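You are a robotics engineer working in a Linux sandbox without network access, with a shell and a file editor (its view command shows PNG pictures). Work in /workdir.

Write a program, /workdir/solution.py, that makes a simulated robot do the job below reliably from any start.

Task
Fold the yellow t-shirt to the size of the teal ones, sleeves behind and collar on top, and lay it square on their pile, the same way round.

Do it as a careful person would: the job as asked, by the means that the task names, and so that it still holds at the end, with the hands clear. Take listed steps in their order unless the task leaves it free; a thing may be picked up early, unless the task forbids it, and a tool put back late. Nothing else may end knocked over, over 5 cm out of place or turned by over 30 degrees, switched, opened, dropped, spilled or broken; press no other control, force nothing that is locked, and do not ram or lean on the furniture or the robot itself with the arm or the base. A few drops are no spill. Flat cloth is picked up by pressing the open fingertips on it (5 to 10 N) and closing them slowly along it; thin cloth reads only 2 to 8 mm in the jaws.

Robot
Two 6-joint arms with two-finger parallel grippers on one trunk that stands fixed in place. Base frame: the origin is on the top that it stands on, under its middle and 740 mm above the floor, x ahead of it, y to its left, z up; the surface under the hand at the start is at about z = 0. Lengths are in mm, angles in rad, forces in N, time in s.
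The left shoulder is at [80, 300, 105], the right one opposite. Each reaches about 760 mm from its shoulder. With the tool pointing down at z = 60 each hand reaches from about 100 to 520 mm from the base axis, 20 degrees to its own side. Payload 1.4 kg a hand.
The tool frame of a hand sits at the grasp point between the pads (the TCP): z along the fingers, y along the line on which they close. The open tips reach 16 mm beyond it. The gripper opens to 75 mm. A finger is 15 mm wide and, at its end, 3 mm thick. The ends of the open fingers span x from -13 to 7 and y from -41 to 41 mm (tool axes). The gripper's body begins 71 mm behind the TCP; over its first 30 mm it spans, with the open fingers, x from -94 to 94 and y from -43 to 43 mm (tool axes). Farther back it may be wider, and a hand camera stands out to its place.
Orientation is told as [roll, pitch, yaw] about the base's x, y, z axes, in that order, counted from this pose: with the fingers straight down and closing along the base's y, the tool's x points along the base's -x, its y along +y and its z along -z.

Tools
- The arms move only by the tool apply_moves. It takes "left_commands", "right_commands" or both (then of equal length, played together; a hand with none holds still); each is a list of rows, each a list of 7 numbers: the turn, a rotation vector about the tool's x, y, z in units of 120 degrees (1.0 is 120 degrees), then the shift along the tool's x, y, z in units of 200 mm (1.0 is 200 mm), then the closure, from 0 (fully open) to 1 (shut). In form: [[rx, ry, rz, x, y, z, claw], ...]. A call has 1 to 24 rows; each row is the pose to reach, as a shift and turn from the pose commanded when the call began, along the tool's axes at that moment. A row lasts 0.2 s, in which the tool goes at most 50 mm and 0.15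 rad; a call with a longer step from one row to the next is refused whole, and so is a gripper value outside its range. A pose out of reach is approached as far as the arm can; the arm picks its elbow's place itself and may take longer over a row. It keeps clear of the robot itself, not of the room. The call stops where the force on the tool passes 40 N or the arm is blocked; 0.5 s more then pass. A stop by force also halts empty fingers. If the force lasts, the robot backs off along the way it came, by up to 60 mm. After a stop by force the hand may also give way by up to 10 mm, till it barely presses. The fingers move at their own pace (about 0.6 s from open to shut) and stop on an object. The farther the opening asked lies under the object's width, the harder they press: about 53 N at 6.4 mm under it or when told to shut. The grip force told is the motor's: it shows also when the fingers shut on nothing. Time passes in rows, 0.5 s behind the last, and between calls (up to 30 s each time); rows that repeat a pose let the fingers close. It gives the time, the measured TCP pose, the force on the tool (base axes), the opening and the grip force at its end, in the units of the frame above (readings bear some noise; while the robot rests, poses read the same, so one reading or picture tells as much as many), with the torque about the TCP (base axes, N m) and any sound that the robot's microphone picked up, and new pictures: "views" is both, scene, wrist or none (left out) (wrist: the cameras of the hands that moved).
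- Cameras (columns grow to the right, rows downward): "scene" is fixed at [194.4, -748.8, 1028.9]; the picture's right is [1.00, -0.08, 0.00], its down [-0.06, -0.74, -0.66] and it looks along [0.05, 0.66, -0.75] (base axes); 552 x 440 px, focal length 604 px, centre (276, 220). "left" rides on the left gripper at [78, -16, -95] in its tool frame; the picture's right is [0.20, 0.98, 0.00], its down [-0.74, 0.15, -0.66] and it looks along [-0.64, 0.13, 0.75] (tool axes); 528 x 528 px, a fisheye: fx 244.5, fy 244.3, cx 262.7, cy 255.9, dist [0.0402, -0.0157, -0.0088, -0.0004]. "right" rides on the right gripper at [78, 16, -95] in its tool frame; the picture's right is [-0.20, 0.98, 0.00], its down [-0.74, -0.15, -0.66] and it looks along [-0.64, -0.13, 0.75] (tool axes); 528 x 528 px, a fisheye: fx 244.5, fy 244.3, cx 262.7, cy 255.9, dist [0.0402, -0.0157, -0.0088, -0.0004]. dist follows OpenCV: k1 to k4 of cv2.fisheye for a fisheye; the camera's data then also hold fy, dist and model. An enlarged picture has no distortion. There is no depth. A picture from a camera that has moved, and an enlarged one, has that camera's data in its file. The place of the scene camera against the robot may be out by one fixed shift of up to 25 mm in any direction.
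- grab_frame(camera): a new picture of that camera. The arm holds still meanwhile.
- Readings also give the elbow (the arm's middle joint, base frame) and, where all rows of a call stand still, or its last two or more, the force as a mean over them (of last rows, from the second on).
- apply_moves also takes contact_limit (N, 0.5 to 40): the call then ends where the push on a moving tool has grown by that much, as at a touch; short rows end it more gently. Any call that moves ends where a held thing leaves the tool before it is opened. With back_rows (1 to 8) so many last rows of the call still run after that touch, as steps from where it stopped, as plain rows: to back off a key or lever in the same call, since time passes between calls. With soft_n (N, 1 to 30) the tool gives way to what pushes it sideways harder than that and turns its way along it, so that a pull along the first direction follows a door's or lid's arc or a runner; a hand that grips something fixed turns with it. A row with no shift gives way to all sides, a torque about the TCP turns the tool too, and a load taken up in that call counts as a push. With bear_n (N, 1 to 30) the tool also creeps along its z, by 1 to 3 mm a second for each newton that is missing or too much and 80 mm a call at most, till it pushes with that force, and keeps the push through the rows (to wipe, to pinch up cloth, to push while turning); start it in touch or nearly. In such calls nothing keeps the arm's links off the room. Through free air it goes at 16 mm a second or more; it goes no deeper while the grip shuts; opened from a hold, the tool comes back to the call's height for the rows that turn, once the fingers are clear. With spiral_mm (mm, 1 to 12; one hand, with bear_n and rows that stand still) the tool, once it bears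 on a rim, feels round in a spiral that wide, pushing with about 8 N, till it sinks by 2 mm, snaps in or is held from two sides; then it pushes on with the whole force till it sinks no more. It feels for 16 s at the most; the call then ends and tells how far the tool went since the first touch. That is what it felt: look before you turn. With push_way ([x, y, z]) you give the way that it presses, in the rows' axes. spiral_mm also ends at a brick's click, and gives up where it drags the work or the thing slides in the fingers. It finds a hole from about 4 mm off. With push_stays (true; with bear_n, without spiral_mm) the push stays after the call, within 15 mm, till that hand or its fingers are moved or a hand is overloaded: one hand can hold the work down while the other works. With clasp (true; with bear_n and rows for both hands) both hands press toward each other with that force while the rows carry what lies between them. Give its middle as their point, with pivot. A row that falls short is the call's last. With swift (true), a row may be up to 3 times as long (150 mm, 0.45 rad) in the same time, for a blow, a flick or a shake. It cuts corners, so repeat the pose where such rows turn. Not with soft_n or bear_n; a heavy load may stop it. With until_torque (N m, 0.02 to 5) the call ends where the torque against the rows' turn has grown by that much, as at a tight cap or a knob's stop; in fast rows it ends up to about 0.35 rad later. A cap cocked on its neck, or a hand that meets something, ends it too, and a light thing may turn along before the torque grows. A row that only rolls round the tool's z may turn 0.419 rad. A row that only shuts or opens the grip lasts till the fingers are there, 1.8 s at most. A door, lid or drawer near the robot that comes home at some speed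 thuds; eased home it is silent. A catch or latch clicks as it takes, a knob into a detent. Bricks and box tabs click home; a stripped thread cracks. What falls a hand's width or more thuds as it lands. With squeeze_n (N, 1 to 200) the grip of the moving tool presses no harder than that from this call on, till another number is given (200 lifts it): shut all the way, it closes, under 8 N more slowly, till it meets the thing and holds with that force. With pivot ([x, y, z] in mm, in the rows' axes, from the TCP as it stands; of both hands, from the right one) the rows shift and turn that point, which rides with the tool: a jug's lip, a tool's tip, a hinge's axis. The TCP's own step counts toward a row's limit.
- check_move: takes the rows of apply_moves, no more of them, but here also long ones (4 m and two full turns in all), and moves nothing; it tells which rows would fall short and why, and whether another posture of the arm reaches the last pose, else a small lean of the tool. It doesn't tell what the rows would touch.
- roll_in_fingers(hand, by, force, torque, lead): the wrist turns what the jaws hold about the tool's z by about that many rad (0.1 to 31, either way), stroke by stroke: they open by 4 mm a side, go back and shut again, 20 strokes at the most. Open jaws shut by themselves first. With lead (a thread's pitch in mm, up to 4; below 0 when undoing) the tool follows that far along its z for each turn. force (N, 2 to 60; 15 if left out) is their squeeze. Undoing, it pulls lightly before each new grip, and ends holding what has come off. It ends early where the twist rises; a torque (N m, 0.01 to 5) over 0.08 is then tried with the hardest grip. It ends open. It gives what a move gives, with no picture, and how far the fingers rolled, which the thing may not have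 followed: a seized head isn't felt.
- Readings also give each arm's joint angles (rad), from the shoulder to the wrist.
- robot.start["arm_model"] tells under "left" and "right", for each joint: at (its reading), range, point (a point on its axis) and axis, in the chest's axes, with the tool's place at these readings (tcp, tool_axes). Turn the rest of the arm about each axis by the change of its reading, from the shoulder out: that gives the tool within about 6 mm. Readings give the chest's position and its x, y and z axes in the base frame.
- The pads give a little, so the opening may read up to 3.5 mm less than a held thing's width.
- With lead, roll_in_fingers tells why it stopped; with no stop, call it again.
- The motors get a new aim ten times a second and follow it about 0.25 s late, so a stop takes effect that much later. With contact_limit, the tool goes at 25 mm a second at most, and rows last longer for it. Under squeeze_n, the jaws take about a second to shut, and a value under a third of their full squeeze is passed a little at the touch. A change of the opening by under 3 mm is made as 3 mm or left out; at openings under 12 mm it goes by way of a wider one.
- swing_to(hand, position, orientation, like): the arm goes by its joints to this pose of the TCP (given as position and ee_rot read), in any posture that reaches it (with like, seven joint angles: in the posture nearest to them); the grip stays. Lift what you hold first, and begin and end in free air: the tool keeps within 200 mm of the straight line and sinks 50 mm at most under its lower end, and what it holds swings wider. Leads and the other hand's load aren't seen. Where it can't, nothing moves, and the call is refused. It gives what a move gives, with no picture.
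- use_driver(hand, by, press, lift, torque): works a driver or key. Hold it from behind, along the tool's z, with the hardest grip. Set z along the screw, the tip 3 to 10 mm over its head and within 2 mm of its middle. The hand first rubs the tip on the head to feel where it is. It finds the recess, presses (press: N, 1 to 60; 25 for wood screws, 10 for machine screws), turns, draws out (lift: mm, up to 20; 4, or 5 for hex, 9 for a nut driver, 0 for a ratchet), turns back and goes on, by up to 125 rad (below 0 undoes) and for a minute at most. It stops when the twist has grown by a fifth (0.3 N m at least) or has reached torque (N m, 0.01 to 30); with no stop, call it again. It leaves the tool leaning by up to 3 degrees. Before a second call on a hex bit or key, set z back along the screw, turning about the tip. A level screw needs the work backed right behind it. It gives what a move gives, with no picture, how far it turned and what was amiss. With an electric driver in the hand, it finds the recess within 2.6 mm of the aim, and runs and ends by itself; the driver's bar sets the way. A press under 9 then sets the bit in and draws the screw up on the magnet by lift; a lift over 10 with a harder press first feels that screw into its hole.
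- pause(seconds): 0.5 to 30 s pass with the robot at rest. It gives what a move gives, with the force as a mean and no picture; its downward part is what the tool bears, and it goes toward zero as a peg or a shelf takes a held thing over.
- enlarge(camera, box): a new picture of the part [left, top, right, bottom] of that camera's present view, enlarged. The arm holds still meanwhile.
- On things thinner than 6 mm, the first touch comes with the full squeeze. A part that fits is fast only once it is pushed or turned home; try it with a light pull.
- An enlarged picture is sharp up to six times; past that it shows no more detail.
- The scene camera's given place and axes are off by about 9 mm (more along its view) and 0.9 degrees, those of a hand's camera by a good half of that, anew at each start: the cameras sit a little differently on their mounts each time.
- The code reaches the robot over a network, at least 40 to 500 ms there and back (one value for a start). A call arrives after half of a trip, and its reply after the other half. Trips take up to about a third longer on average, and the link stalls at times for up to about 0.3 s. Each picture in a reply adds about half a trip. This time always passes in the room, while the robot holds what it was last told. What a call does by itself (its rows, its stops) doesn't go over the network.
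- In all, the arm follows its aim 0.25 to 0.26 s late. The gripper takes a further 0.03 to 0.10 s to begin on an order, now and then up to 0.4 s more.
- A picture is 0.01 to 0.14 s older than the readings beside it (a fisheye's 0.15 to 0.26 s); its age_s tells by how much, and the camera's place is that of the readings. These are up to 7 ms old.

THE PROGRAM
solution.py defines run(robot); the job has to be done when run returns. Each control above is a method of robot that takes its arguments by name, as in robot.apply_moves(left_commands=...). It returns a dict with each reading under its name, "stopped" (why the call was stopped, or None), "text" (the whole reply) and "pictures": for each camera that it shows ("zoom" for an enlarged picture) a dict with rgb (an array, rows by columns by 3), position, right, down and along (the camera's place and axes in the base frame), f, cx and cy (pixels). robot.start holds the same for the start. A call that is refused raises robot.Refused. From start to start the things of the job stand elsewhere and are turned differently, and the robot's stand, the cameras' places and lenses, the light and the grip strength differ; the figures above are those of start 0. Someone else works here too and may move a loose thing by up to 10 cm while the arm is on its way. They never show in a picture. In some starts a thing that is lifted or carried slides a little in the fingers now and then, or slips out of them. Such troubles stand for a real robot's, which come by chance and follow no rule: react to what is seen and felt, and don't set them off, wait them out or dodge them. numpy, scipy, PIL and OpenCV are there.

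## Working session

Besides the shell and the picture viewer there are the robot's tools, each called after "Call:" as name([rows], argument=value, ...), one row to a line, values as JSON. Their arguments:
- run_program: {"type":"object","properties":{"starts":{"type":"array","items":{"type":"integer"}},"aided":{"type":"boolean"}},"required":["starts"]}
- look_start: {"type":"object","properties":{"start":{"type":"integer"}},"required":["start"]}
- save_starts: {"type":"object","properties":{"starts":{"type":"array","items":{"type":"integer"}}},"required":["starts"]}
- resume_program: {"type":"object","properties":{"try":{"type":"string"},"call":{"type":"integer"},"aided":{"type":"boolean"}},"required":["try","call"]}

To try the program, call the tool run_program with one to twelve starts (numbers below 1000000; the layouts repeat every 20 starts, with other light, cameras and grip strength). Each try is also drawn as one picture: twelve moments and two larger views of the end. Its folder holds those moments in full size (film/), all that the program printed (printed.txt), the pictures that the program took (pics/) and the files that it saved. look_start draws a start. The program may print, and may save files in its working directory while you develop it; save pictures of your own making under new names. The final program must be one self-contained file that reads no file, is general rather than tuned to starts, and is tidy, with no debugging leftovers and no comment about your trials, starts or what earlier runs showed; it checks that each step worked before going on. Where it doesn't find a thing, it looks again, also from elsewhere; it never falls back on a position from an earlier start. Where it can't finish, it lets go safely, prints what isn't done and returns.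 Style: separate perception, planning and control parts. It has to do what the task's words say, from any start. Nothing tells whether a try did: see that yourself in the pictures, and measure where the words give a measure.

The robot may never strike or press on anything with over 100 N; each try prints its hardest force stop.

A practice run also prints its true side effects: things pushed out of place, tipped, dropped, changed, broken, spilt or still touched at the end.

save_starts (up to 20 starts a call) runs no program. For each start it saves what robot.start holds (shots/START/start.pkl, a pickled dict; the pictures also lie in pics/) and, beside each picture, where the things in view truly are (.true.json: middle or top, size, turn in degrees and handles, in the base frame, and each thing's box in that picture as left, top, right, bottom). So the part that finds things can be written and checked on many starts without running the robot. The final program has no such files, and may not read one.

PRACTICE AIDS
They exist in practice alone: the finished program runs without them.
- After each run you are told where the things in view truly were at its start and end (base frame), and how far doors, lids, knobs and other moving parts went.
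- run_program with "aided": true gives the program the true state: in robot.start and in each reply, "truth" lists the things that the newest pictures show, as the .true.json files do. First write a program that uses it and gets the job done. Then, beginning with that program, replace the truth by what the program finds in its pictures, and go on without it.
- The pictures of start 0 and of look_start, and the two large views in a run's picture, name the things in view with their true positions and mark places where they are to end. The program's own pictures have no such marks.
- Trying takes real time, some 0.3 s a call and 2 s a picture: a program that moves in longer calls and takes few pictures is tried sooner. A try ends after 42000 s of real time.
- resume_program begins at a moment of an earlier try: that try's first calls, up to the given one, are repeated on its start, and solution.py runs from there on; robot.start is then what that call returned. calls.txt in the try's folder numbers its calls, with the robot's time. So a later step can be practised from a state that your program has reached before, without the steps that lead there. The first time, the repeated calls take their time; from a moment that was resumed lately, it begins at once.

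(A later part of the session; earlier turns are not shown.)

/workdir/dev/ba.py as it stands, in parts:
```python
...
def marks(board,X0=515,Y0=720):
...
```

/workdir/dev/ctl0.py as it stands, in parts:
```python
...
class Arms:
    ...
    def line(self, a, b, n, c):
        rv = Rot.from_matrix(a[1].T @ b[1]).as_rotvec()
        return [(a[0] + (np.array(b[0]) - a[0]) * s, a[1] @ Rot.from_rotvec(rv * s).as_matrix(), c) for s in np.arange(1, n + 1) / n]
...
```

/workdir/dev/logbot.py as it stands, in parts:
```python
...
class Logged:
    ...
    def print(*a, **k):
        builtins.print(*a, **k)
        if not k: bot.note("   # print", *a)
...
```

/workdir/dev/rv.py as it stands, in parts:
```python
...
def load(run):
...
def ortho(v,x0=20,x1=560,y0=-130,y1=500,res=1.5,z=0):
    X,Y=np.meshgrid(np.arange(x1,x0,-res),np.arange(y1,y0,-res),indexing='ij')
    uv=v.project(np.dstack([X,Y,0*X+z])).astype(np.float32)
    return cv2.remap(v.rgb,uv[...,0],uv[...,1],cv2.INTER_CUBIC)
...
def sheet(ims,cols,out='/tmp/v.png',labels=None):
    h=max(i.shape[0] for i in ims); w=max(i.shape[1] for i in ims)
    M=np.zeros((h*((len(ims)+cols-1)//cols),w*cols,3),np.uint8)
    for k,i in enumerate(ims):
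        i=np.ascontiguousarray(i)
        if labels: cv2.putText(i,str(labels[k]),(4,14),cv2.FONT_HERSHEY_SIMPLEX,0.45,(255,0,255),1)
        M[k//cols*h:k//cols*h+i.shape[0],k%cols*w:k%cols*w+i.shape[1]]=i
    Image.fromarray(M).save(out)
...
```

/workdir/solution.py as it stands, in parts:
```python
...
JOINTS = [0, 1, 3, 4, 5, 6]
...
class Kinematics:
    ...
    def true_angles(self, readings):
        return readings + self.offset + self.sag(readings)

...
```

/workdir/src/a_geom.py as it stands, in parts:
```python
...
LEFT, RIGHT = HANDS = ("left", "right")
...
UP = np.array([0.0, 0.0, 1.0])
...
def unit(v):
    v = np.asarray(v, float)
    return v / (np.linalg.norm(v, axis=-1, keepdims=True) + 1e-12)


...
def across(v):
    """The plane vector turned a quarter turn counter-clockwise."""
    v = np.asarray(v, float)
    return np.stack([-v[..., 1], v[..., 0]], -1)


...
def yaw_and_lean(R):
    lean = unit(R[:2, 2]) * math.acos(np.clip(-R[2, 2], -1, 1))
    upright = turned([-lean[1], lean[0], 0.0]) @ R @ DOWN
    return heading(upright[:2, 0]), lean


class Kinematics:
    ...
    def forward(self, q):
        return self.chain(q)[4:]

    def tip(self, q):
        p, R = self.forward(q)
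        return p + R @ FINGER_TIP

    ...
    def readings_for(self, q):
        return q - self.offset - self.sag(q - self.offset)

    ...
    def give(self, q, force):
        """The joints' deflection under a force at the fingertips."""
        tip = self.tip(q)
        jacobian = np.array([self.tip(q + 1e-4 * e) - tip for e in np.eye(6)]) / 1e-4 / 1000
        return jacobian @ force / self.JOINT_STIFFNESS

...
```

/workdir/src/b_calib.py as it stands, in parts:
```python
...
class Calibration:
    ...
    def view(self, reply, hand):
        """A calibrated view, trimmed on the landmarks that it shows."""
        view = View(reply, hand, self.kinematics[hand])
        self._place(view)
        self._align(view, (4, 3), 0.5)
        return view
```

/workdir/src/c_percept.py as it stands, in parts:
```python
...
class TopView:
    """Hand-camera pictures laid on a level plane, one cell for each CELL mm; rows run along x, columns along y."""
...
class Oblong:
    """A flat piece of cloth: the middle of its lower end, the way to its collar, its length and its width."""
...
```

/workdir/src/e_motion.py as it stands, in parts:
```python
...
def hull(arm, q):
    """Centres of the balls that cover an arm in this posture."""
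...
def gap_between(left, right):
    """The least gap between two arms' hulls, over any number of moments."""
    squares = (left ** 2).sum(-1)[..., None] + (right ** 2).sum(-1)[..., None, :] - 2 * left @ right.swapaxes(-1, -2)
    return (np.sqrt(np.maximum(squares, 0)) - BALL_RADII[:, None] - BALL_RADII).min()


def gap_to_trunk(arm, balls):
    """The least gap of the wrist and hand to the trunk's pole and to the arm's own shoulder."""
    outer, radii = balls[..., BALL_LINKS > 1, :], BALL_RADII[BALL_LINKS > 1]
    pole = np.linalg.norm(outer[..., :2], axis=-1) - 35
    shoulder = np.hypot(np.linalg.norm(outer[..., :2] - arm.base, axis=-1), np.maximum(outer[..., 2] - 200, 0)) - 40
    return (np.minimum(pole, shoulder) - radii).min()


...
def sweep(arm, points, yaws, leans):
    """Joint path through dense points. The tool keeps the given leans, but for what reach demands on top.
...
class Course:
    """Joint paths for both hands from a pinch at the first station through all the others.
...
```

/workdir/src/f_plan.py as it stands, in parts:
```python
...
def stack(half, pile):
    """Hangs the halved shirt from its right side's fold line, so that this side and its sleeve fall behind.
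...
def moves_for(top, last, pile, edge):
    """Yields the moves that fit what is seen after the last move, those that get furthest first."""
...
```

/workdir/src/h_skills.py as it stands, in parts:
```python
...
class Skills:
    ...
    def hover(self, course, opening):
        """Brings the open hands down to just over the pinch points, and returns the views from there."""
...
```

```bash
cd /workdir; head -c 900 runs/010_start13/calls.txt; echo; cat > dev/t_hf.py <<'E'
# halves with the stack's pinch points: python3 t_hf.py run starts
from rv import *
import re
ims=[];L=[]
for n in sys.argv[2:]:
    r=f'{sys.argv[1]}_start{n}'; R,K,C=load(r); t=open(f'/workdir/runs/{r}/log.txt').read()
    m=re.search(r'# overview (\d+) [^\n]*\n\s+# step stack.*? l \[(.*?)\].*? r \[(.*?)\]',t)
    if not m: continue
    k=int(m.group(1)); P=[np.array(list(map(float,g.split()))) for g in m.groups()[1:]]
    kh=min(j for j in R if j>k); 
    for v,box,res in((C.view(R[k],RIGHT),(150,500,-30,440),1.25),(C.view(R[kh],RIGHT),(P[1][0]-70,P[1][0]+70,P[1][1]-70,P[1][1]+70),0.5)):
        im=ortho(v,*box,res=res,z=5).copy(); px=lambda p:tuple((np.array([box[3]-p[1],box[1]-p[0]])/res).round().astype(int).tolist())
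        side=across(unit(P[1]-P[0]))
        for p in P:
            for s in(1,-1): cv2.line(im,px(p+s*30*side+7*across(side)),px(p+s*30*side-7*across(side)),(0,0,255),2)
        ims.append(im); L.append(n)
ims=[np.hstack([a,b[:len(a)]]) for a,b in zip(ims[::2],ims[1::2])]
sheet(ims,2,labels=L[::2])
E
python3 dev/t_hf.py 010 14 15 16 17 18 20 22 23
```

```text
1 2.1 s apply_moves
2 4.2 s apply_moves
3 8.2 s apply_moves
4 10.5 s apply_moves
5 13.4 s apply_moves
6 15.3 s apply_moves
7 18.6 s apply_moves
8 20.9 s apply_moves
9 23.7 s apply_moves
10 25.6 s apply_moves
11 26.5 s swing_to
12 27.2 s swing_to
13 32.3 s apply_moves
14 34.4 s apply_moves
15 38.5 s apply_moves
16 42.8 s apply_moves
17 46.8 s apply_moves
18 48.2 s apply_moves
19 53.0 s apply_moves
20 57.0 s apply_moves
21 61.3 s apply_moves
22 65.5 s apply_moves
23 69.7 s apply_moves
24 73.9 s apply_moves
25 78.3 s apply_moves
26 83.4 s apply_moves
27 85.9 s apply_moves
28 88.3 s apply_moves
29 93.1 s apply_moves
30 94.0 s swing_to
31 94.8 s swing_to
32 99.8 s apply_moves
33 102.3 s apply_moves
34 104.4 s apply_moves
35 109.2 s apply_moves
36 110.1 s swing_to
37 110.9 s swing_to
38 115.5 s apply_moves
39 118.1 s apply_moves
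40 120.3 s apply_moves
41 125.2 s apply_moves
42 126.0 s swing_to
```

View /tmp/v.png

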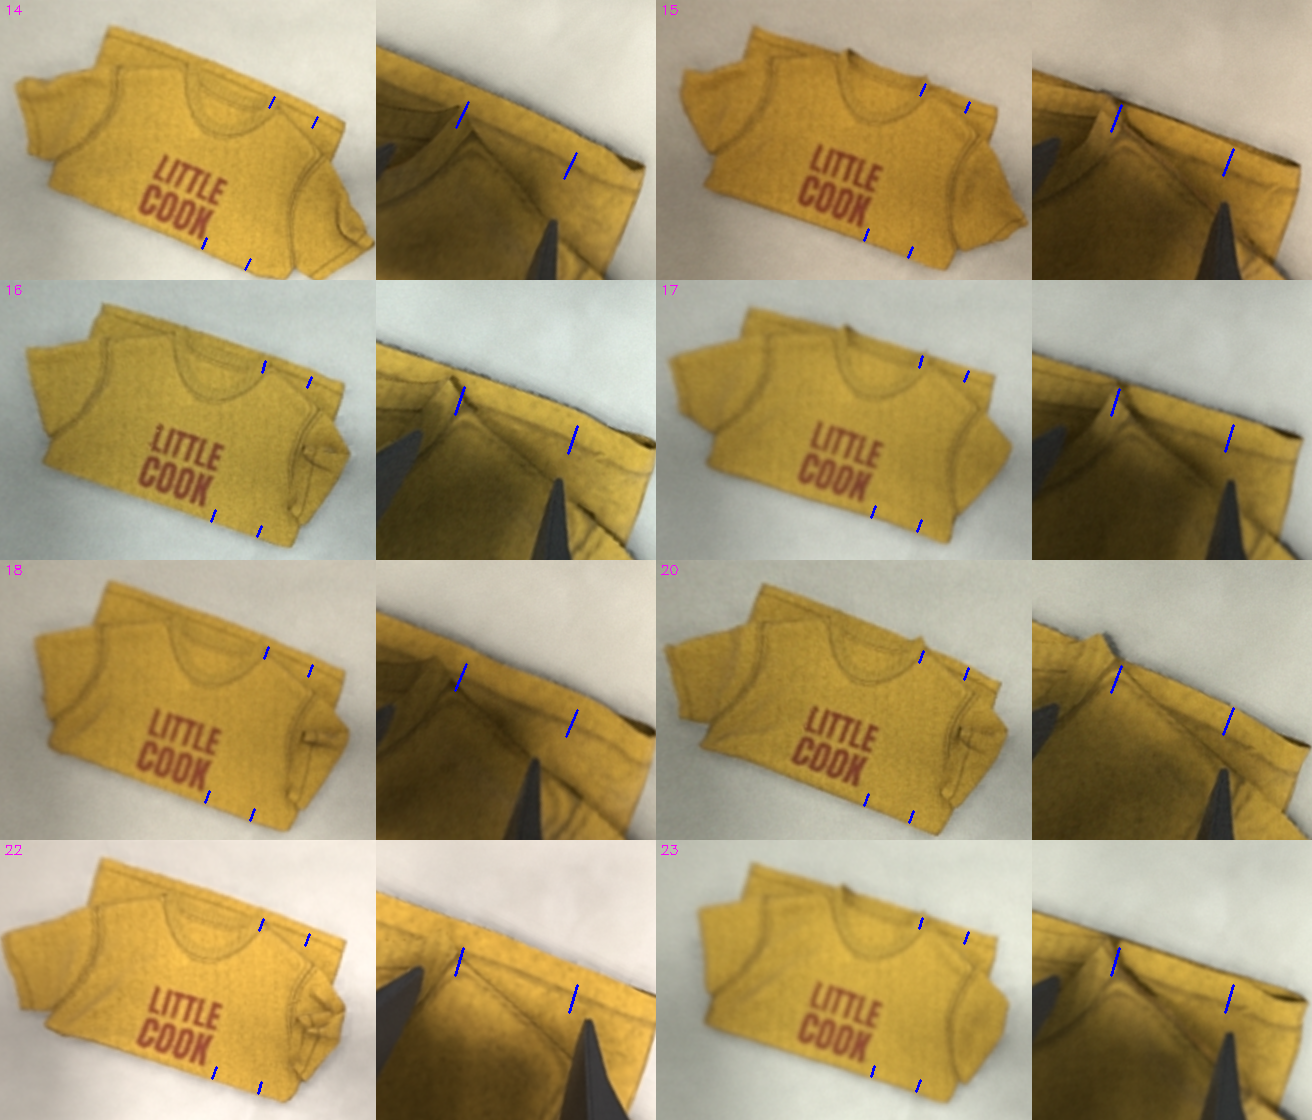

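```bash
cd /workdir; cat > dev/t_all.py <<'E'
# all overviews of runs with the pinch points chosen: python3 t_all.py run start[:first[:last]]...
from rv import *
import re
ims=[];L=[]
for a in sys.argv[2:]:
    n,*rng=a.split(':'); r=f'{sys.argv[1]}_start{n}'; R,K,C=load(r); t=open(f'/workdir/runs/{r}/log.txt').read()
    ms=list(re.finditer(r'# overview (\d+) [^\n]*\n(?:\s+# step (\w+).*? l \[(.*?)\].*? r \[(.*?)\])?',t))
    for m in ms[slice(*[int(x) if x else None for x in (rng+['',''])[:2]])]:
        k=int(m.group(1)); res=1.8; im=ortho(C.view(R[k],RIGHT),x0=60,x1=570,y0=-90,y1=500,res=res).copy()
        if m.group(2):
            for g,c in zip(m.groups()[2:],((255,0,0),(0,0,255))):
                p=list(map(float,g.split())); cv2.circle(im,(round((500-p[1])/res),round((570-p[0])/res)),3,c,-1)
        ims.append(im); L.append(f'{n} {k} > {m.group(2)}')
sheet(ims,5,labels=L)
E
python3 dev/t_all.py 010 21:1:6 19:5: 12:4: 13:2:3 15:1:3 17:2:3 23:2:3
```

```text
(no output)
```

View /tmp/v.png

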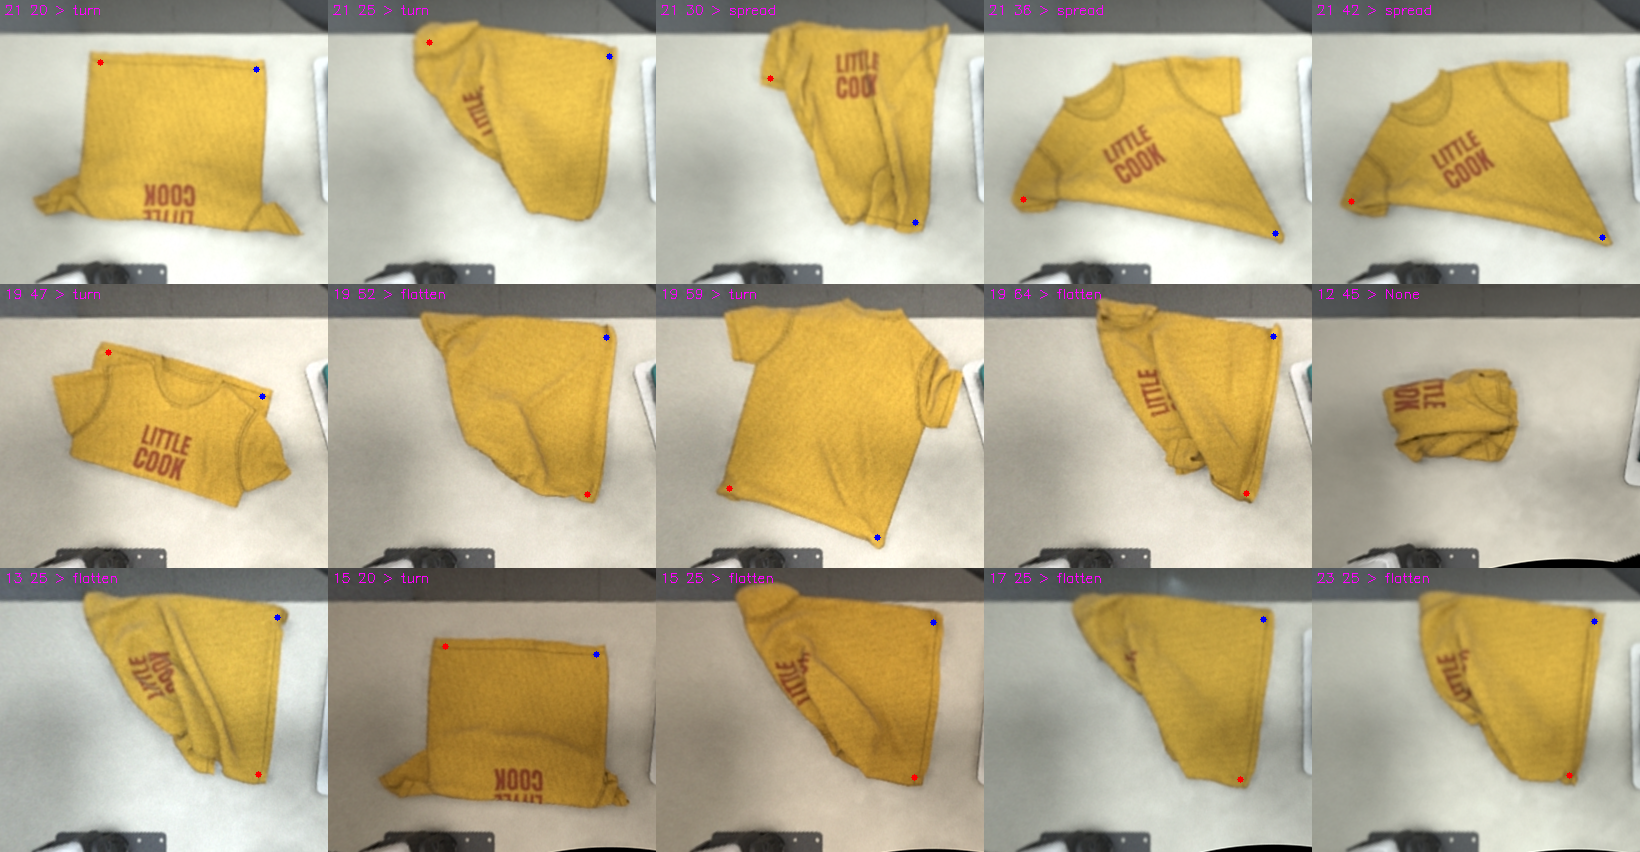

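```bash
cd /workdir; diff <(sed -n '/def _options/,/def leg/p' src_old3/e_motion.py) <(sed -n '/def _options/,/def leg/p' src/e_motion.py) | grep rake; cat > dev/t_col4.py <<'E'
from rv import *
import re
def pile_in(t):
    p=re.findall(r'# pile Oblong\(foot=array\(\[(.*?)\]\), axis=array\(\[(.*?)\]\), length=np.float64\((.*?)\), width=np.float64\((.*?)\)',t)[-1]
    return Oblong(np.array(eval(p[0])),unit(np.array(eval(p[1]))),float(p[2]),float(p[3]))
def courses(run):
    R,K,C=load(run); t=open(f'/workdir/runs/{run}/log.txt').read(); pile=pile_in(t); last=None
    for m in list(re.finditer(r'# overview (\d+) [^\n]*\n\s+# step (\w+)',t))[:5]:
        views=[C.view(R[int(m.group(1))],h) for h in HANDS]; top=TopView(views,3.) if last else TopView(views,0.,strict=True)
        for mv in moves_for(top,last,pile,C.table_edge[0]):
            try: c=Course(K,mv.stations,pile,mv.swerves); break
            except OutOfReach: pass
        yield K,mv,c; last=mv
if __name__=='__main__':
  for n in sys.argv[2:]:
    for K,mv,c in courses(f'{sys.argv[1]}_start{n}'):
        def G(qs):
            B={h:hull(K[h].nominal,K[h].readings_for(qs[h])) for h in HANDS}; T={h:hull(K[h],qs[h]) for h in HANDS}
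            return [gap_between(*B.values()),*[gap_to_trunk(K[h].nominal,B[h]) for h in HANDS],gap_between(*T.values()),*[gap_to_trunk(K[h],T[h]) for h in HANDS]]
        high={}
        for h,arm in K.items():
            yaw,lean=yaw_and_lean(arm.forward(c.hover[h])[1]); high[h]=sweep(arm,arm.tip(c.hover[h])+np.linspace(0,90,6)[:,None]*UP,np.full(6,yaw),np.tile(lean,(6,1)))[0][-1]
        hv=np.min([G({h:high[h]*(1-a)+a*c.hover[h] for h in HANDS}) for a in np.linspace(0,1,6)],0)
        pr=G({h:c.paths[h][0]+K[h].give(c.paths[h][0],-8*UP) for h in HANDS})
        P=np.array([G({h:c.paths[h][i] for h in HANDS}) for i in range(len(c.table))])
        print(n,mv.kind,'nominal(arms,l,r) true(arms,l,r): hover',hv.round(),'press',np.round(pr),'path',P.min(0).round())
        if n=='12' and mv.kind=='stack': print(P[c.marks[6]:,0].round())
E
python3 dev/t_col4.py 010 12 13 19 14 15 17 22 | sed 's/nominal(arms,l,r) true(arms,l,r)//; s/\. */ /g'
```

```text
12 spread : hover [ 41 193 69 39 180 61 ] press [ 69 192 50 56 179 41 ] path [42 88 60 39 77 38 ]
12 flatten : hover [124 309 331 118 293 322 ] press [137 310 336 129 297 326 ] path [56 36 51 41 25 43 ]
12 halve : hover [101 240 227 104 225 213 ] press [ 96 232 231 99 219 220 ] path [ 79 119 95 58 105 75 ]
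12 stack : hover [ 37 71 235 7 88 210 ] press [ 57 79 227 25 76 216 ] path [-5 46 52 22 34 60 ]
[29 26 21 16 15 16 7 -4 -5 -1 2 3 8 13 13 12 12 ]
13 spread : hover [ 25 191 98 35 190 90 ] press [ 33 190 111 41 189 104 ] path [31 87 64 36 87 68 ]
13 turn : hover [189 300 329 200 295 331 ] press [199 314 329 210 311 332 ] path [ 24 287 73 35 281 66 ]
13 flatten : hover [ 24 34 322 35 37 322 ] press [ 34 29 313 45 34 317 ] path [30 33 44 41 37 37 ]Traceback (most recent call last):
  File "/workdir/dev/t_col4.py", line 16, in <module>
    for K,mv,c in courses(f'{sys.argv[1]}_start{n}'):
                  ~~~~~~~^^^^^^^^^^^^^^^^^^^^^^^^^^^
  File "/workdir/dev/t_col4.py", line 9, in courses
    views=[C.view(R[int(m.group(1))],h) for h in HANDS]; top=TopView(views,3.) if last else TopView(views,0.,strict=True)
                  ~^^^^^^^^^^^^^^^^^
KeyError: 31
```

```bash
cd /workdir; sed -i 's/C.view(R\[int(m.group(1))\],h)/C.view(R[max(j for j in R if j<=int(m.group(1)))],h)/' dev/t_col4.py; sed -i 's/k=int(m.group(1)); res=1.8/k=max(j for j in R if j<=int(m.group(1))); res=1.8/' dev/t_all.py; python3 dev/t_col4.py 010 19 14 15 16 17 18 20 21 22 23 | sed 's/nominal(arms,l,r) true(arms,l,r)//; s/\. */ /g' | awk '{m=999; for(i=3;i<=NF;i++){v=$i; gsub(/[][]/,"",v); if(v~/^-?[0-9]+$/ && v+0<m) m=v+0}; if(m<31) print}'; cat dev/t_col3.py | head -30
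```

```text
19 flatten : hover [ 17 63 316 11 58 309 ] press [ 48 63 309 45 59 307 ] path [44 60 21 39 58 16 ]
19 stack : hover [ 24 84 240 23 81 233 ] press [ 35 88 232 36 85 230 ] path [36 44 46 37 42 45 ]
14 spread : hover [ 25 223 104 35 215 99 ] press [ 33 220 118 40 213 113 ] path [ 29 107 58 38 104 68 ]
14 flatten : hover [106 315 322 116 306 303 ] press [119 316 314 130 312 296 ] path [33 43 17 41 36 30 ]
14 stack : hover [ 40 79 217 48 75 219 ] press [ 59 69 221 68 64 227 ] path [51 28 31 47 21 44 ]
15 flatten : hover [ 10 76 316 11 73 314 ] press [ 43 74 309 45 72 311 ] path [38 58 44 39 61 39 ]
15 stack : hover [ 24 86 230 27 82 228 ] press [ 42 85 228 46 81 231 ] path [38 33 27 34 32 28 ]
16 stack : hover [ 22 83 231 27 85 233 ] press [ 36 83 227 42 79 232 ] path [38 35 35 40 30 29 ]
17 flatten : hover [  8 58 318 13 61 320 ] press [ 43 58 312 47 62 317 ] path [38 58 41 41 55 34 ]
17 stack : hover [ 26 74 237 26 81 239 ] press [ 40 80 232 41 86 238 ] path [42 44 32 41 35 27 ]
18 spread : hover [ 25 188 108 32 184 98 ] press [ 32 187 129 33 184 119 ] path [30 84 53 32 82 68 ]
18 flatten : hover [ 96 316 299 103 302 304 ] press [104 316 303 112 306 313 ] path [37 33 47 49 30 36 ]
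20 spread : hover [ 16 170 78 22 154 75 ] press [ 34 157 76 30 143 74 ] path [31 90 55 33 74 60 ]
20 flatten : hover [150 310 315 156 294 305 ] press [162 317 310 168 305 300 ] path [57 75 25 60 64 30 ]
20 stack : hover [ 30 73 221 23 76 220 ] press [ 43 74 216 37 65 220 ] path [32 37 41 37 24 43 ]
21 spread : hover [ 29 199 73 34 201 70 ] press [ 33 198 85 32 200 85 ] path [ 26 99 66 30 100 59 ]
22 spread : hover [ 34 219 83 31 211 77 ] press [ 33 217 94 40 209 90 ] path [ 30 109 70 34 102 59 ]
22 stack : hover [ 31 75 237 15 84 220 ] press [ 45 82 226 30 80 220 ] path [16 38 58 29 29 60 ]
23 stack : hover [ 21 91 238 22 83 231 ] press [ 29 94 229 32 91 228 ] path [34 37 39 34 43 42 ]
exec(open('t_col2.py').read().split('X=fit(P')[0])
P=np.array([[0,0,0,0,0,0,260,50],
 [1,-65,10,0,-62,5,245,42],
 [2,20,0,-15,75,0,-50,28],[2,73,0,-79,-15,0,-55,30],
 [3,-35,-20,-145,-85,0,-110,12],[3,-95,15,-65,80,-30,-105,10],[3,92,-5,-100,56,-10,-145,10],[3,-5,0,10,-50,0,-85,10],[3,-85,-38,-70,-20,50,-70,10],[3,-5,-45,-60,0,0,0,10],[3,-5,45,-60,0,0,0,10]],float)
link=P[:,0].astype(int); X0=P[:,1:].copy(); X=X0.copy(); lam=np.tile([.15]*6+[2],len(X))
for _ in range(100):
    c,J=model(X,link,True); use=(free==0)|(c<0); w=use/(1+(c/10)**2)**.25*np.where(c>0,1.5,1)
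    X=X-np.linalg.solve((J*w[:,None]).T@(J*w[:,None])+np.diag(lam+2),J.T@(w*w*c)+lam*(X-X0).ravel()).reshape(X.shape)
X=(X/[5,5,5,5,5,5,1]).round()*[5,5,5,5,5,5,1]; c,i,j=model(X,link)
print(np.c_[link,X.round(),np.bincount(np.r_[i[free==0],j[free==0]],minlength=len(X))]); print(np.percentile(c[free==0],[0,1,5,25,50,75,95,99,100]),np.percentile(c[free==1],[0,5,50]))
def balls(h,q):
    F=frames(h,q); loc=X[:,None,0:3]*(1-T)[:,None]+X[:,None,3:6]*T[:,None]
    return np.vstack([F[l][0]+loc[k]@F[l][1].T for k,l in enumerate(link)]),np.repeat(X[:,6],NS)
rows=[];ok=[]
for mv,qq,r,w in body:
    if 'body' in w and r>0:
        b,rad=balls(mv,(qq[r]+qq[r-1])/2); b,rad=b[12:],rad[12:]; d=np.hypot(b[:,0],b[:,1])-rad; k=d.argmin(); e=np.hypot(b[:,0]-60,np.abs(b[:,1])-300)-rad
        rows.append([d[k],*b[k],e.min(),b[e.argmin(),2]])
rows=np.array(rows); print(rows[np.argsort(rows[:,3])].round())
```

```bash
cd /workdir; grep -n "rake" runs/009_start3/solution.py | cut -c1-200 | head -5; cat > /tmp/a.py <<'E'
import sys; sys.path.insert(0,'/workdir/dev')
from rv import *
import re
for r in ['009_start%d'%n for n in (3,6,7,8)]+['010_start%d'%n for n in (12,14,15,16,17,18,20,22,23)]:
    R,K,C=load(r); t=open(f'/workdir/runs/{r}/log.txt').read()
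    k=int(re.search(r'# overview (\d+) [^\n]*\n(?:\s+# (?!step)[^\n]*\n)*\s+# step stack',t).group(1)); kh=min(j for j in R if j>k); s=r
    for h in HANDS:
        q=K[h].true_angles(np.array(R[kh][h+'_joint angles'])[JOINTS]); p,A=K[h].forward(q); y=A[:,1]*np.sign(A[1,1])
        s+=f' | {h[0]} inner-outer dz {60*y[2]:.1f} lean {yaw_and_lean(A)[1]} cam side {np.sign(A[0,0])}'
    print(s)
E
python3 /tmp/a.py; grep -n "check_move" -r dev/*.py | head -3
```

```text
760:    def __init__(self, kinematics, stations, pile, swerves=EITHER_WAY, rake=0.0):
761:        self.kinematics, self.stations, self.pile, self.rake = kinematics, stations, pile, rake
793:            leans = np.linspace(-0.75, 0.75, 31)[:, None] * direction(yaw) + self.rake * (closing @ inward[0]) * closing
1218:    def step(label, stations, shots, swerves=EITHER_WAY, opening=36.0, force=8.0, rows=4, rake=0.0, **more):
1219:        course = Course(K, stations, pile, swerves, rake)
009_start3 | l inner-outer dz -1.8 lean [ 0.55 -0.03] cam side -1.0 | r inner-outer dz -0.1 lean [ 0.2  -0.06] cam side 1.0
009_start6 | l inner-outer dz -1.3 lean [ 0.55 -0.05] cam side -1.0 | r inner-outer dz 0.1 lean [ 0.14 -0.05] cam side 1.0
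009_start7 | l inner-outer dz -1.7 lean [ 0.55 -0.05] cam side -1.0 | r inner-outer dz 0.2 lean [ 0.1  -0.03] cam side 1.0
009_start8 | l inner-outer dz -1.6 lean [ 0.55 -0.03] cam side -1.0 | r inner-outer dz 0.1 lean [ 0.34 -0.1 ] cam side 1.0
010_start12 | l inner-outer dz -0.2 lean [ 0.55 -0.02] cam side -1.0 | r inner-outer dz 0.0 lean [ 0.34 -0.12] cam side 1.0
010_start14 | l inner-outer dz 0.0 lean [ 0.29 -0.04] cam side -1.0 | r inner-outer dz 0.5 lean [-0.08  0.05] cam side 1.0
010_start15 | l inner-outer dz -0.0 lean [ 0.54 -0.04] cam side -1.0 | r inner-outer dz 0.3 lean [ 0.1  -0.03] cam side 1.0
010_start16 | l inner-outer dz -0.3 lean [ 0.55 -0.02] cam side -1.0 | r inner-outer dz -0.1 lean [ 0.1  -0.03] cam side 1.0
010_start17 | l inner-outer dz -0.3 lean [ 0.55 -0.01] cam side -1.0 | r inner-outer dz 0.1 lean [ 0.1  -0.03] cam side 1.0
010_start18 | l inner-outer dz -0.3 lean [ 0.55 -0.05] cam side -1.0 | r inner-outer dz 2.1 lean [-0.03  0.05] cam side 1.0
010_start20 | l inner-outer dz -0.1 lean [ 0.55 -0.04] cam side -1.0 | r inner-outer dz 0.1 lean [ 0.1  -0.04] cam side 1.0
010_start22 | l inner-outer dz -0.3 lean [ 0.55 -0.01] cam side -1.0 | r inner-outer dz 0.2 lean [ 0.29 -0.09] cam side 1.0
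010_start23 | l inner-outer dz -0.3 lean [ 0.55 -0.01] cam side -1.0 | r inner-outer dz 0.6 lean [ 0.2  -0.05] cam side 1.0
dev/e4.py:28:            try: r = bot.robot.check_move(**{mover + "_commands": [A._command(mover, np.r_[q, A.rows[mover][-1][6]]) for q in qq]}); text = r["text"]
```

```bash
cd /workdir; wc -l src/*.py; cat src/a_geom.py
```

```text
  226 src/a_geom.py
  259 src/b_calib.py
  239 src/c_percept.py
  198 src/e_motion.py
  145 src/f_plan.py
  126 src/g_control.py
  131 src/h_skills.py
   92 src/i_job.py
 1416 total
"""Folds a crumpled t-shirt with two arms and lays it on a pile of folded ones.

Lengths are in mm, angles in rad, in the robot's base frame; the table top is z = 0.
"""
import copy
import itertools
import math
from contextlib import suppress
from dataclasses import dataclass, replace
from functools import cached_property

import cv2
import numpy as np
from scipy.ndimage import gaussian_filter1d, map_coordinates, minimum_filter1d
from scipy.optimize import least_squares
from scipy.spatial.transform import Rotation

LEFT, RIGHT = HANDS = ("left", "right")
DOWN = np.diag([-1.0, 1.0, -1.0])
UP = np.array([0.0, 0.0, 1.0])
FINGER_TIP = np.array([0.0, 0.0, 16.0])
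CAMERA_SPOT = np.array([78.0, 0.0, -95.0])
JOINTS = [0, 1, 3, 4, 5, 6]
FULL_OPENING = 75.0


class Trouble(Exception):
    """A step did not work out; the text says which."""


class OutOfReach(Trouble):
    """The arms cannot do what was planned."""


class Hopeless(Trouble):
    """Trying again would not help."""


# --------------------------------------------------------------------------------------
# Geometry
# --------------------------------------------------------------------------------------

def wrap(angle):
    return (angle + math.pi) % (2 * math.pi) - math.pi


def unit(v):
    v = np.asarray(v, float)
    return v / (np.linalg.norm(v, axis=-1, keepdims=True) + 1e-12)


def heading(v):
    return np.arctan2(v[1], v[0])


def direction(angle):
    return np.array([np.cos(angle), np.sin(angle)])


def across(v):
    """The plane vector turned a quarter turn counter-clockwise."""
    v = np.asarray(v, float)
    return np.stack([-v[..., 1], v[..., 0]], -1)


def at_height(p, z):
    return np.array([p[0], p[1], z], float)


def about(axis, angle):
    """Rotation about the coordinate axis 0, 1 or 2."""
    c, s = math.cos(angle), math.sin(angle)
    i, j = (axis + 1) % 3, (axis + 2) % 3
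    R = np.eye(3)
    R[i, i], R[i, j], R[j, i], R[j, j] = c, -s, s, c
    return R


def turned(rotvec):
    return Rotation.from_rotvec(rotvec).as_matrix()


def from_rpy(rpy):
    return Rotation.from_euler("xyz", rpy).as_matrix() @ DOWN


def to_rpy(R):
    return Rotation.from_matrix(R @ DOWN).as_euler("xyz")


def attitude(yaw, lean):
    """Tool axes: turned by yaw about the vertical, then leaned so the fingers point along the plane vector lean."""
    yaw, lean = np.asarray(yaw, float), np.asarray(lean, float)
    shape = np.broadcast_shapes(yaw.shape, lean.shape[:-1])
    yaw, lean = np.broadcast_to(yaw, shape).ravel(), np.broadcast_to(lean, shape + (2,)).reshape(-1, 2)
    zero = np.zeros_like(yaw)
    R = turned(np.c_[lean[:, 1], -lean[:, 0], zero]) @ turned(np.c_[zero, zero, yaw]) @ DOWN
    return R.reshape(shape + (3, 3))


def yaw_and_lean(R):
    lean = unit(R[:2, 2]) * math.acos(np.clip(-R[2, 2], -1, 1))
    upright = turned([-lean[1], lean[0], 0.0]) @ R @ DOWN
    return heading(upright[:2, 0]), lean


class Kinematics:
    """Closed-form model of one arm, with its measures taken from the robot's own arm model.

    As built it is the model behind the readings; amended with calibrated errors it tells where the arm truly is."""

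    JOINT_STIFFNESS = np.array([80.0, 80.0, 80.0, 10.0, 10.0, 10.0])  # N m / rad
    FLEX = np.radians([0.0, -0.18, 0.27, 0.68, 0.18, 0.72])  # unread bending for each N m of the arm's weight
    SLACK = np.radians([0.0, 0.5, -0.58, 0.64, 0.12, 0.0])  # unread play, taken up by that weight
    SHOULDER_SETBACK = 8.8

    def __init__(self, model, chest):
        points = np.array(model["point"])[JOINTS] + chest
        at = np.array(model["at"])[JOINTS]
        tool = np.array(model["tool_axes"]).T
        self.limits = np.array(model["range"])[JOINTS]
        self.side = -math.copysign(1.0, model["axis"][0][2])
        self.foot, self.tilt = at_height(points[0], 0.0), np.eye(3)
        self.shoulder_r = np.linalg.norm(points[1, :2] - points[0, :2])
        self.shoulder_z = points[1, 2]
        self.upper = np.linalg.norm(points[2] - points[1])
        fore = points[3] - points[2]
        self.fore = np.linalg.norm(fore)
        self.fore_bend = math.atan2(np.linalg.norm(fore[:2]), fore[2]) - at[1] - at[2]
        self.neck = (points[4] - points[3]) @ tool[:, 2]
        self.hand = tool.T @ (np.array(model["tcp"]) + chest - points[3] - self.neck * tool[:, 2])
        self.hand[1] = 0.0
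        self.offset = np.zeros(6)  # true joint angles less their readings
        self.nominal = copy.copy(self)

    def amend(self, errors):
        """errors: six joint offsets, the foot's shift, and its tilt about x and y."""
        self.offset = errors[:6]
        self.foot = self.nominal.foot + errors[6:9]
        self.tilt = about(0, errors[9]) @ about(1, errors[10])
        self.shoulder_r = self.nominal.shoulder_r - self.SHOULDER_SETBACK

    @property
    def base(self):
        return self.foot[:2]

    def chain(self, q):
        """Shoulder, elbow, forearm's end, wrist centre, TCP and the tool's axes."""
        turn = self.tilt @ about(2, -self.side * q[0])
        out, up = turn[:, 0], turn[:, 2]
        shoulder = self.foot + self.shoulder_z * up + self.shoulder_r * out
        elbow = shoulder + self.upper * (math.sin(q[1]) * out + math.cos(q[1]) * up)
        slope = q[1] + q[2] + self.fore_bend
        knuckle = elbow + self.fore * (math.sin(slope) * out + math.cos(slope) * up)
        frame = turn @ about(1, q[1] + q[2] + q[3] - math.pi)
        wrist = knuckle - self.neck * frame[:, 2]
        R = frame @ about(0, self.side * (q[4] - math.pi / 2)) @ about(2, self.side * q[5]) @ DOWN
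        return shoulder, elbow, knuckle, wrist, wrist + R @ self.hand, R

    def forward(self, q):
        return self.chain(q)[4:]

    def tip(self, q):
        p, R = self.forward(q)
        return p + R @ FINGER_TIP

    def sag(self, q):
        """How far the arm's own weight turns each joint without its reading showing it."""
        def energy(angles):
            _, elbow, knuckle, wrist, _, R = self.nominal.chain(angles)
            return 9.81e-3 * (0.95 * elbow + 0.45 * knuckle + 1.2 * wrist + R @ (7.0, 0.0, 56.0))[2]

        level = energy(q)
        torque = np.array([level - energy(q + 1e-4 * e) for e in np.eye(6)]) / 1e-4
        return self.FLEX * torque + self.SLACK * np.tanh(torque / 0.1)

    def true_angles(self, readings):
        return readings + self.offset + self.sag(readings)

    def readings_for(self, q):
        return q - self.offset - self.sag(q - self.offset)

    def inverse(self, p, R):
        """Joint angles for any array of TCP poses; the elbow stays straight where the pose is too far."""
        w = (np.asarray(p) - R @ self.hand - self.foot) @ self.tilt
        azimuth = np.arctan2(w[..., 1], w[..., 0])
        c, s = np.cos(azimuth)[..., None], np.sin(azimuth)[..., None]
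        M = self.tilt.T @ R @ DOWN
        out, side = c * M[..., 0, :] + s * M[..., 1, :], c * M[..., 1, :] - s * M[..., 0, :]
        tilt = np.arcsin(np.clip(-side[..., 2], -1, 1))
        pitch = np.arctan2(out[..., 2], M[..., 2, 2])
        pitch = np.where(pitch > 1.5, pitch - 2 * math.pi, pitch)
        roll = np.arctan2(side[..., 0], side[..., 1])
        r = np.hypot(w[..., 0], w[..., 1]) + self.neck * np.sin(pitch) - self.shoulder_r
        z = w[..., 2] + self.neck * np.cos(pitch) - self.shoulder_z
        cosine = (r * r + z * z - self.upper ** 2 - self.fore ** 2) / (2 * self.upper * self.fore)
        bend = np.arccos(np.clip(cosine, -1, 1))
        lift = np.arctan2(r, z) - np.arctan2(self.fore * np.sin(bend), self.upper + self.fore * np.cos(bend))
        elbow = bend - self.fore_bend
        return np.stack([-self.side * azimuth, lift, elbow, pitch + math.pi - lift - elbow,
                         self.side * tilt + math.pi / 2, self.side * roll], -1)

    def reach(self, tip, R):
        """Joint angles that put the fingertips there, and how far that is from being easy to reach (0: it is)."""
        p = np.asarray(tip) - R @ FINGER_TIP
        q = self.inverse(p, R)
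        low, high = self.limits[:, 0] + 0.06, self.limits[:, 1] - 0.06
        low[1], low[2], high[2] = -0.85, 0.55, 2.7
        read = q - self.offset
        strain = (np.maximum(low - read, 0) + np.maximum(read - high, 0)).sum(-1)
        stretch = np.linalg.norm(p - R @ self.hand - self.foot - self.shoulder_z * UP, axis=-1)
        strain += np.maximum(stretch - self.upper - self.fore - self.neck, 0) / 100
        camera = p + R @ CAMERA_SPOT
        strain += np.maximum(38 - camera[..., 2], 0) / 100
        return q, strain

    def give(self, q, force):
        """The joints' deflection under a force at the fingertips."""
        tip = self.tip(q)
        jacobian = np.array([self.tip(q + 1e-4 * e) - tip for e in np.eye(6)]) / 1e-4 / 1000
        return jacobian @ force / self.JOINT_STIFFNESS

    def azimuth(self, p):
        return heading((np.asarray(p)[..., :2] - self.base).T)
```

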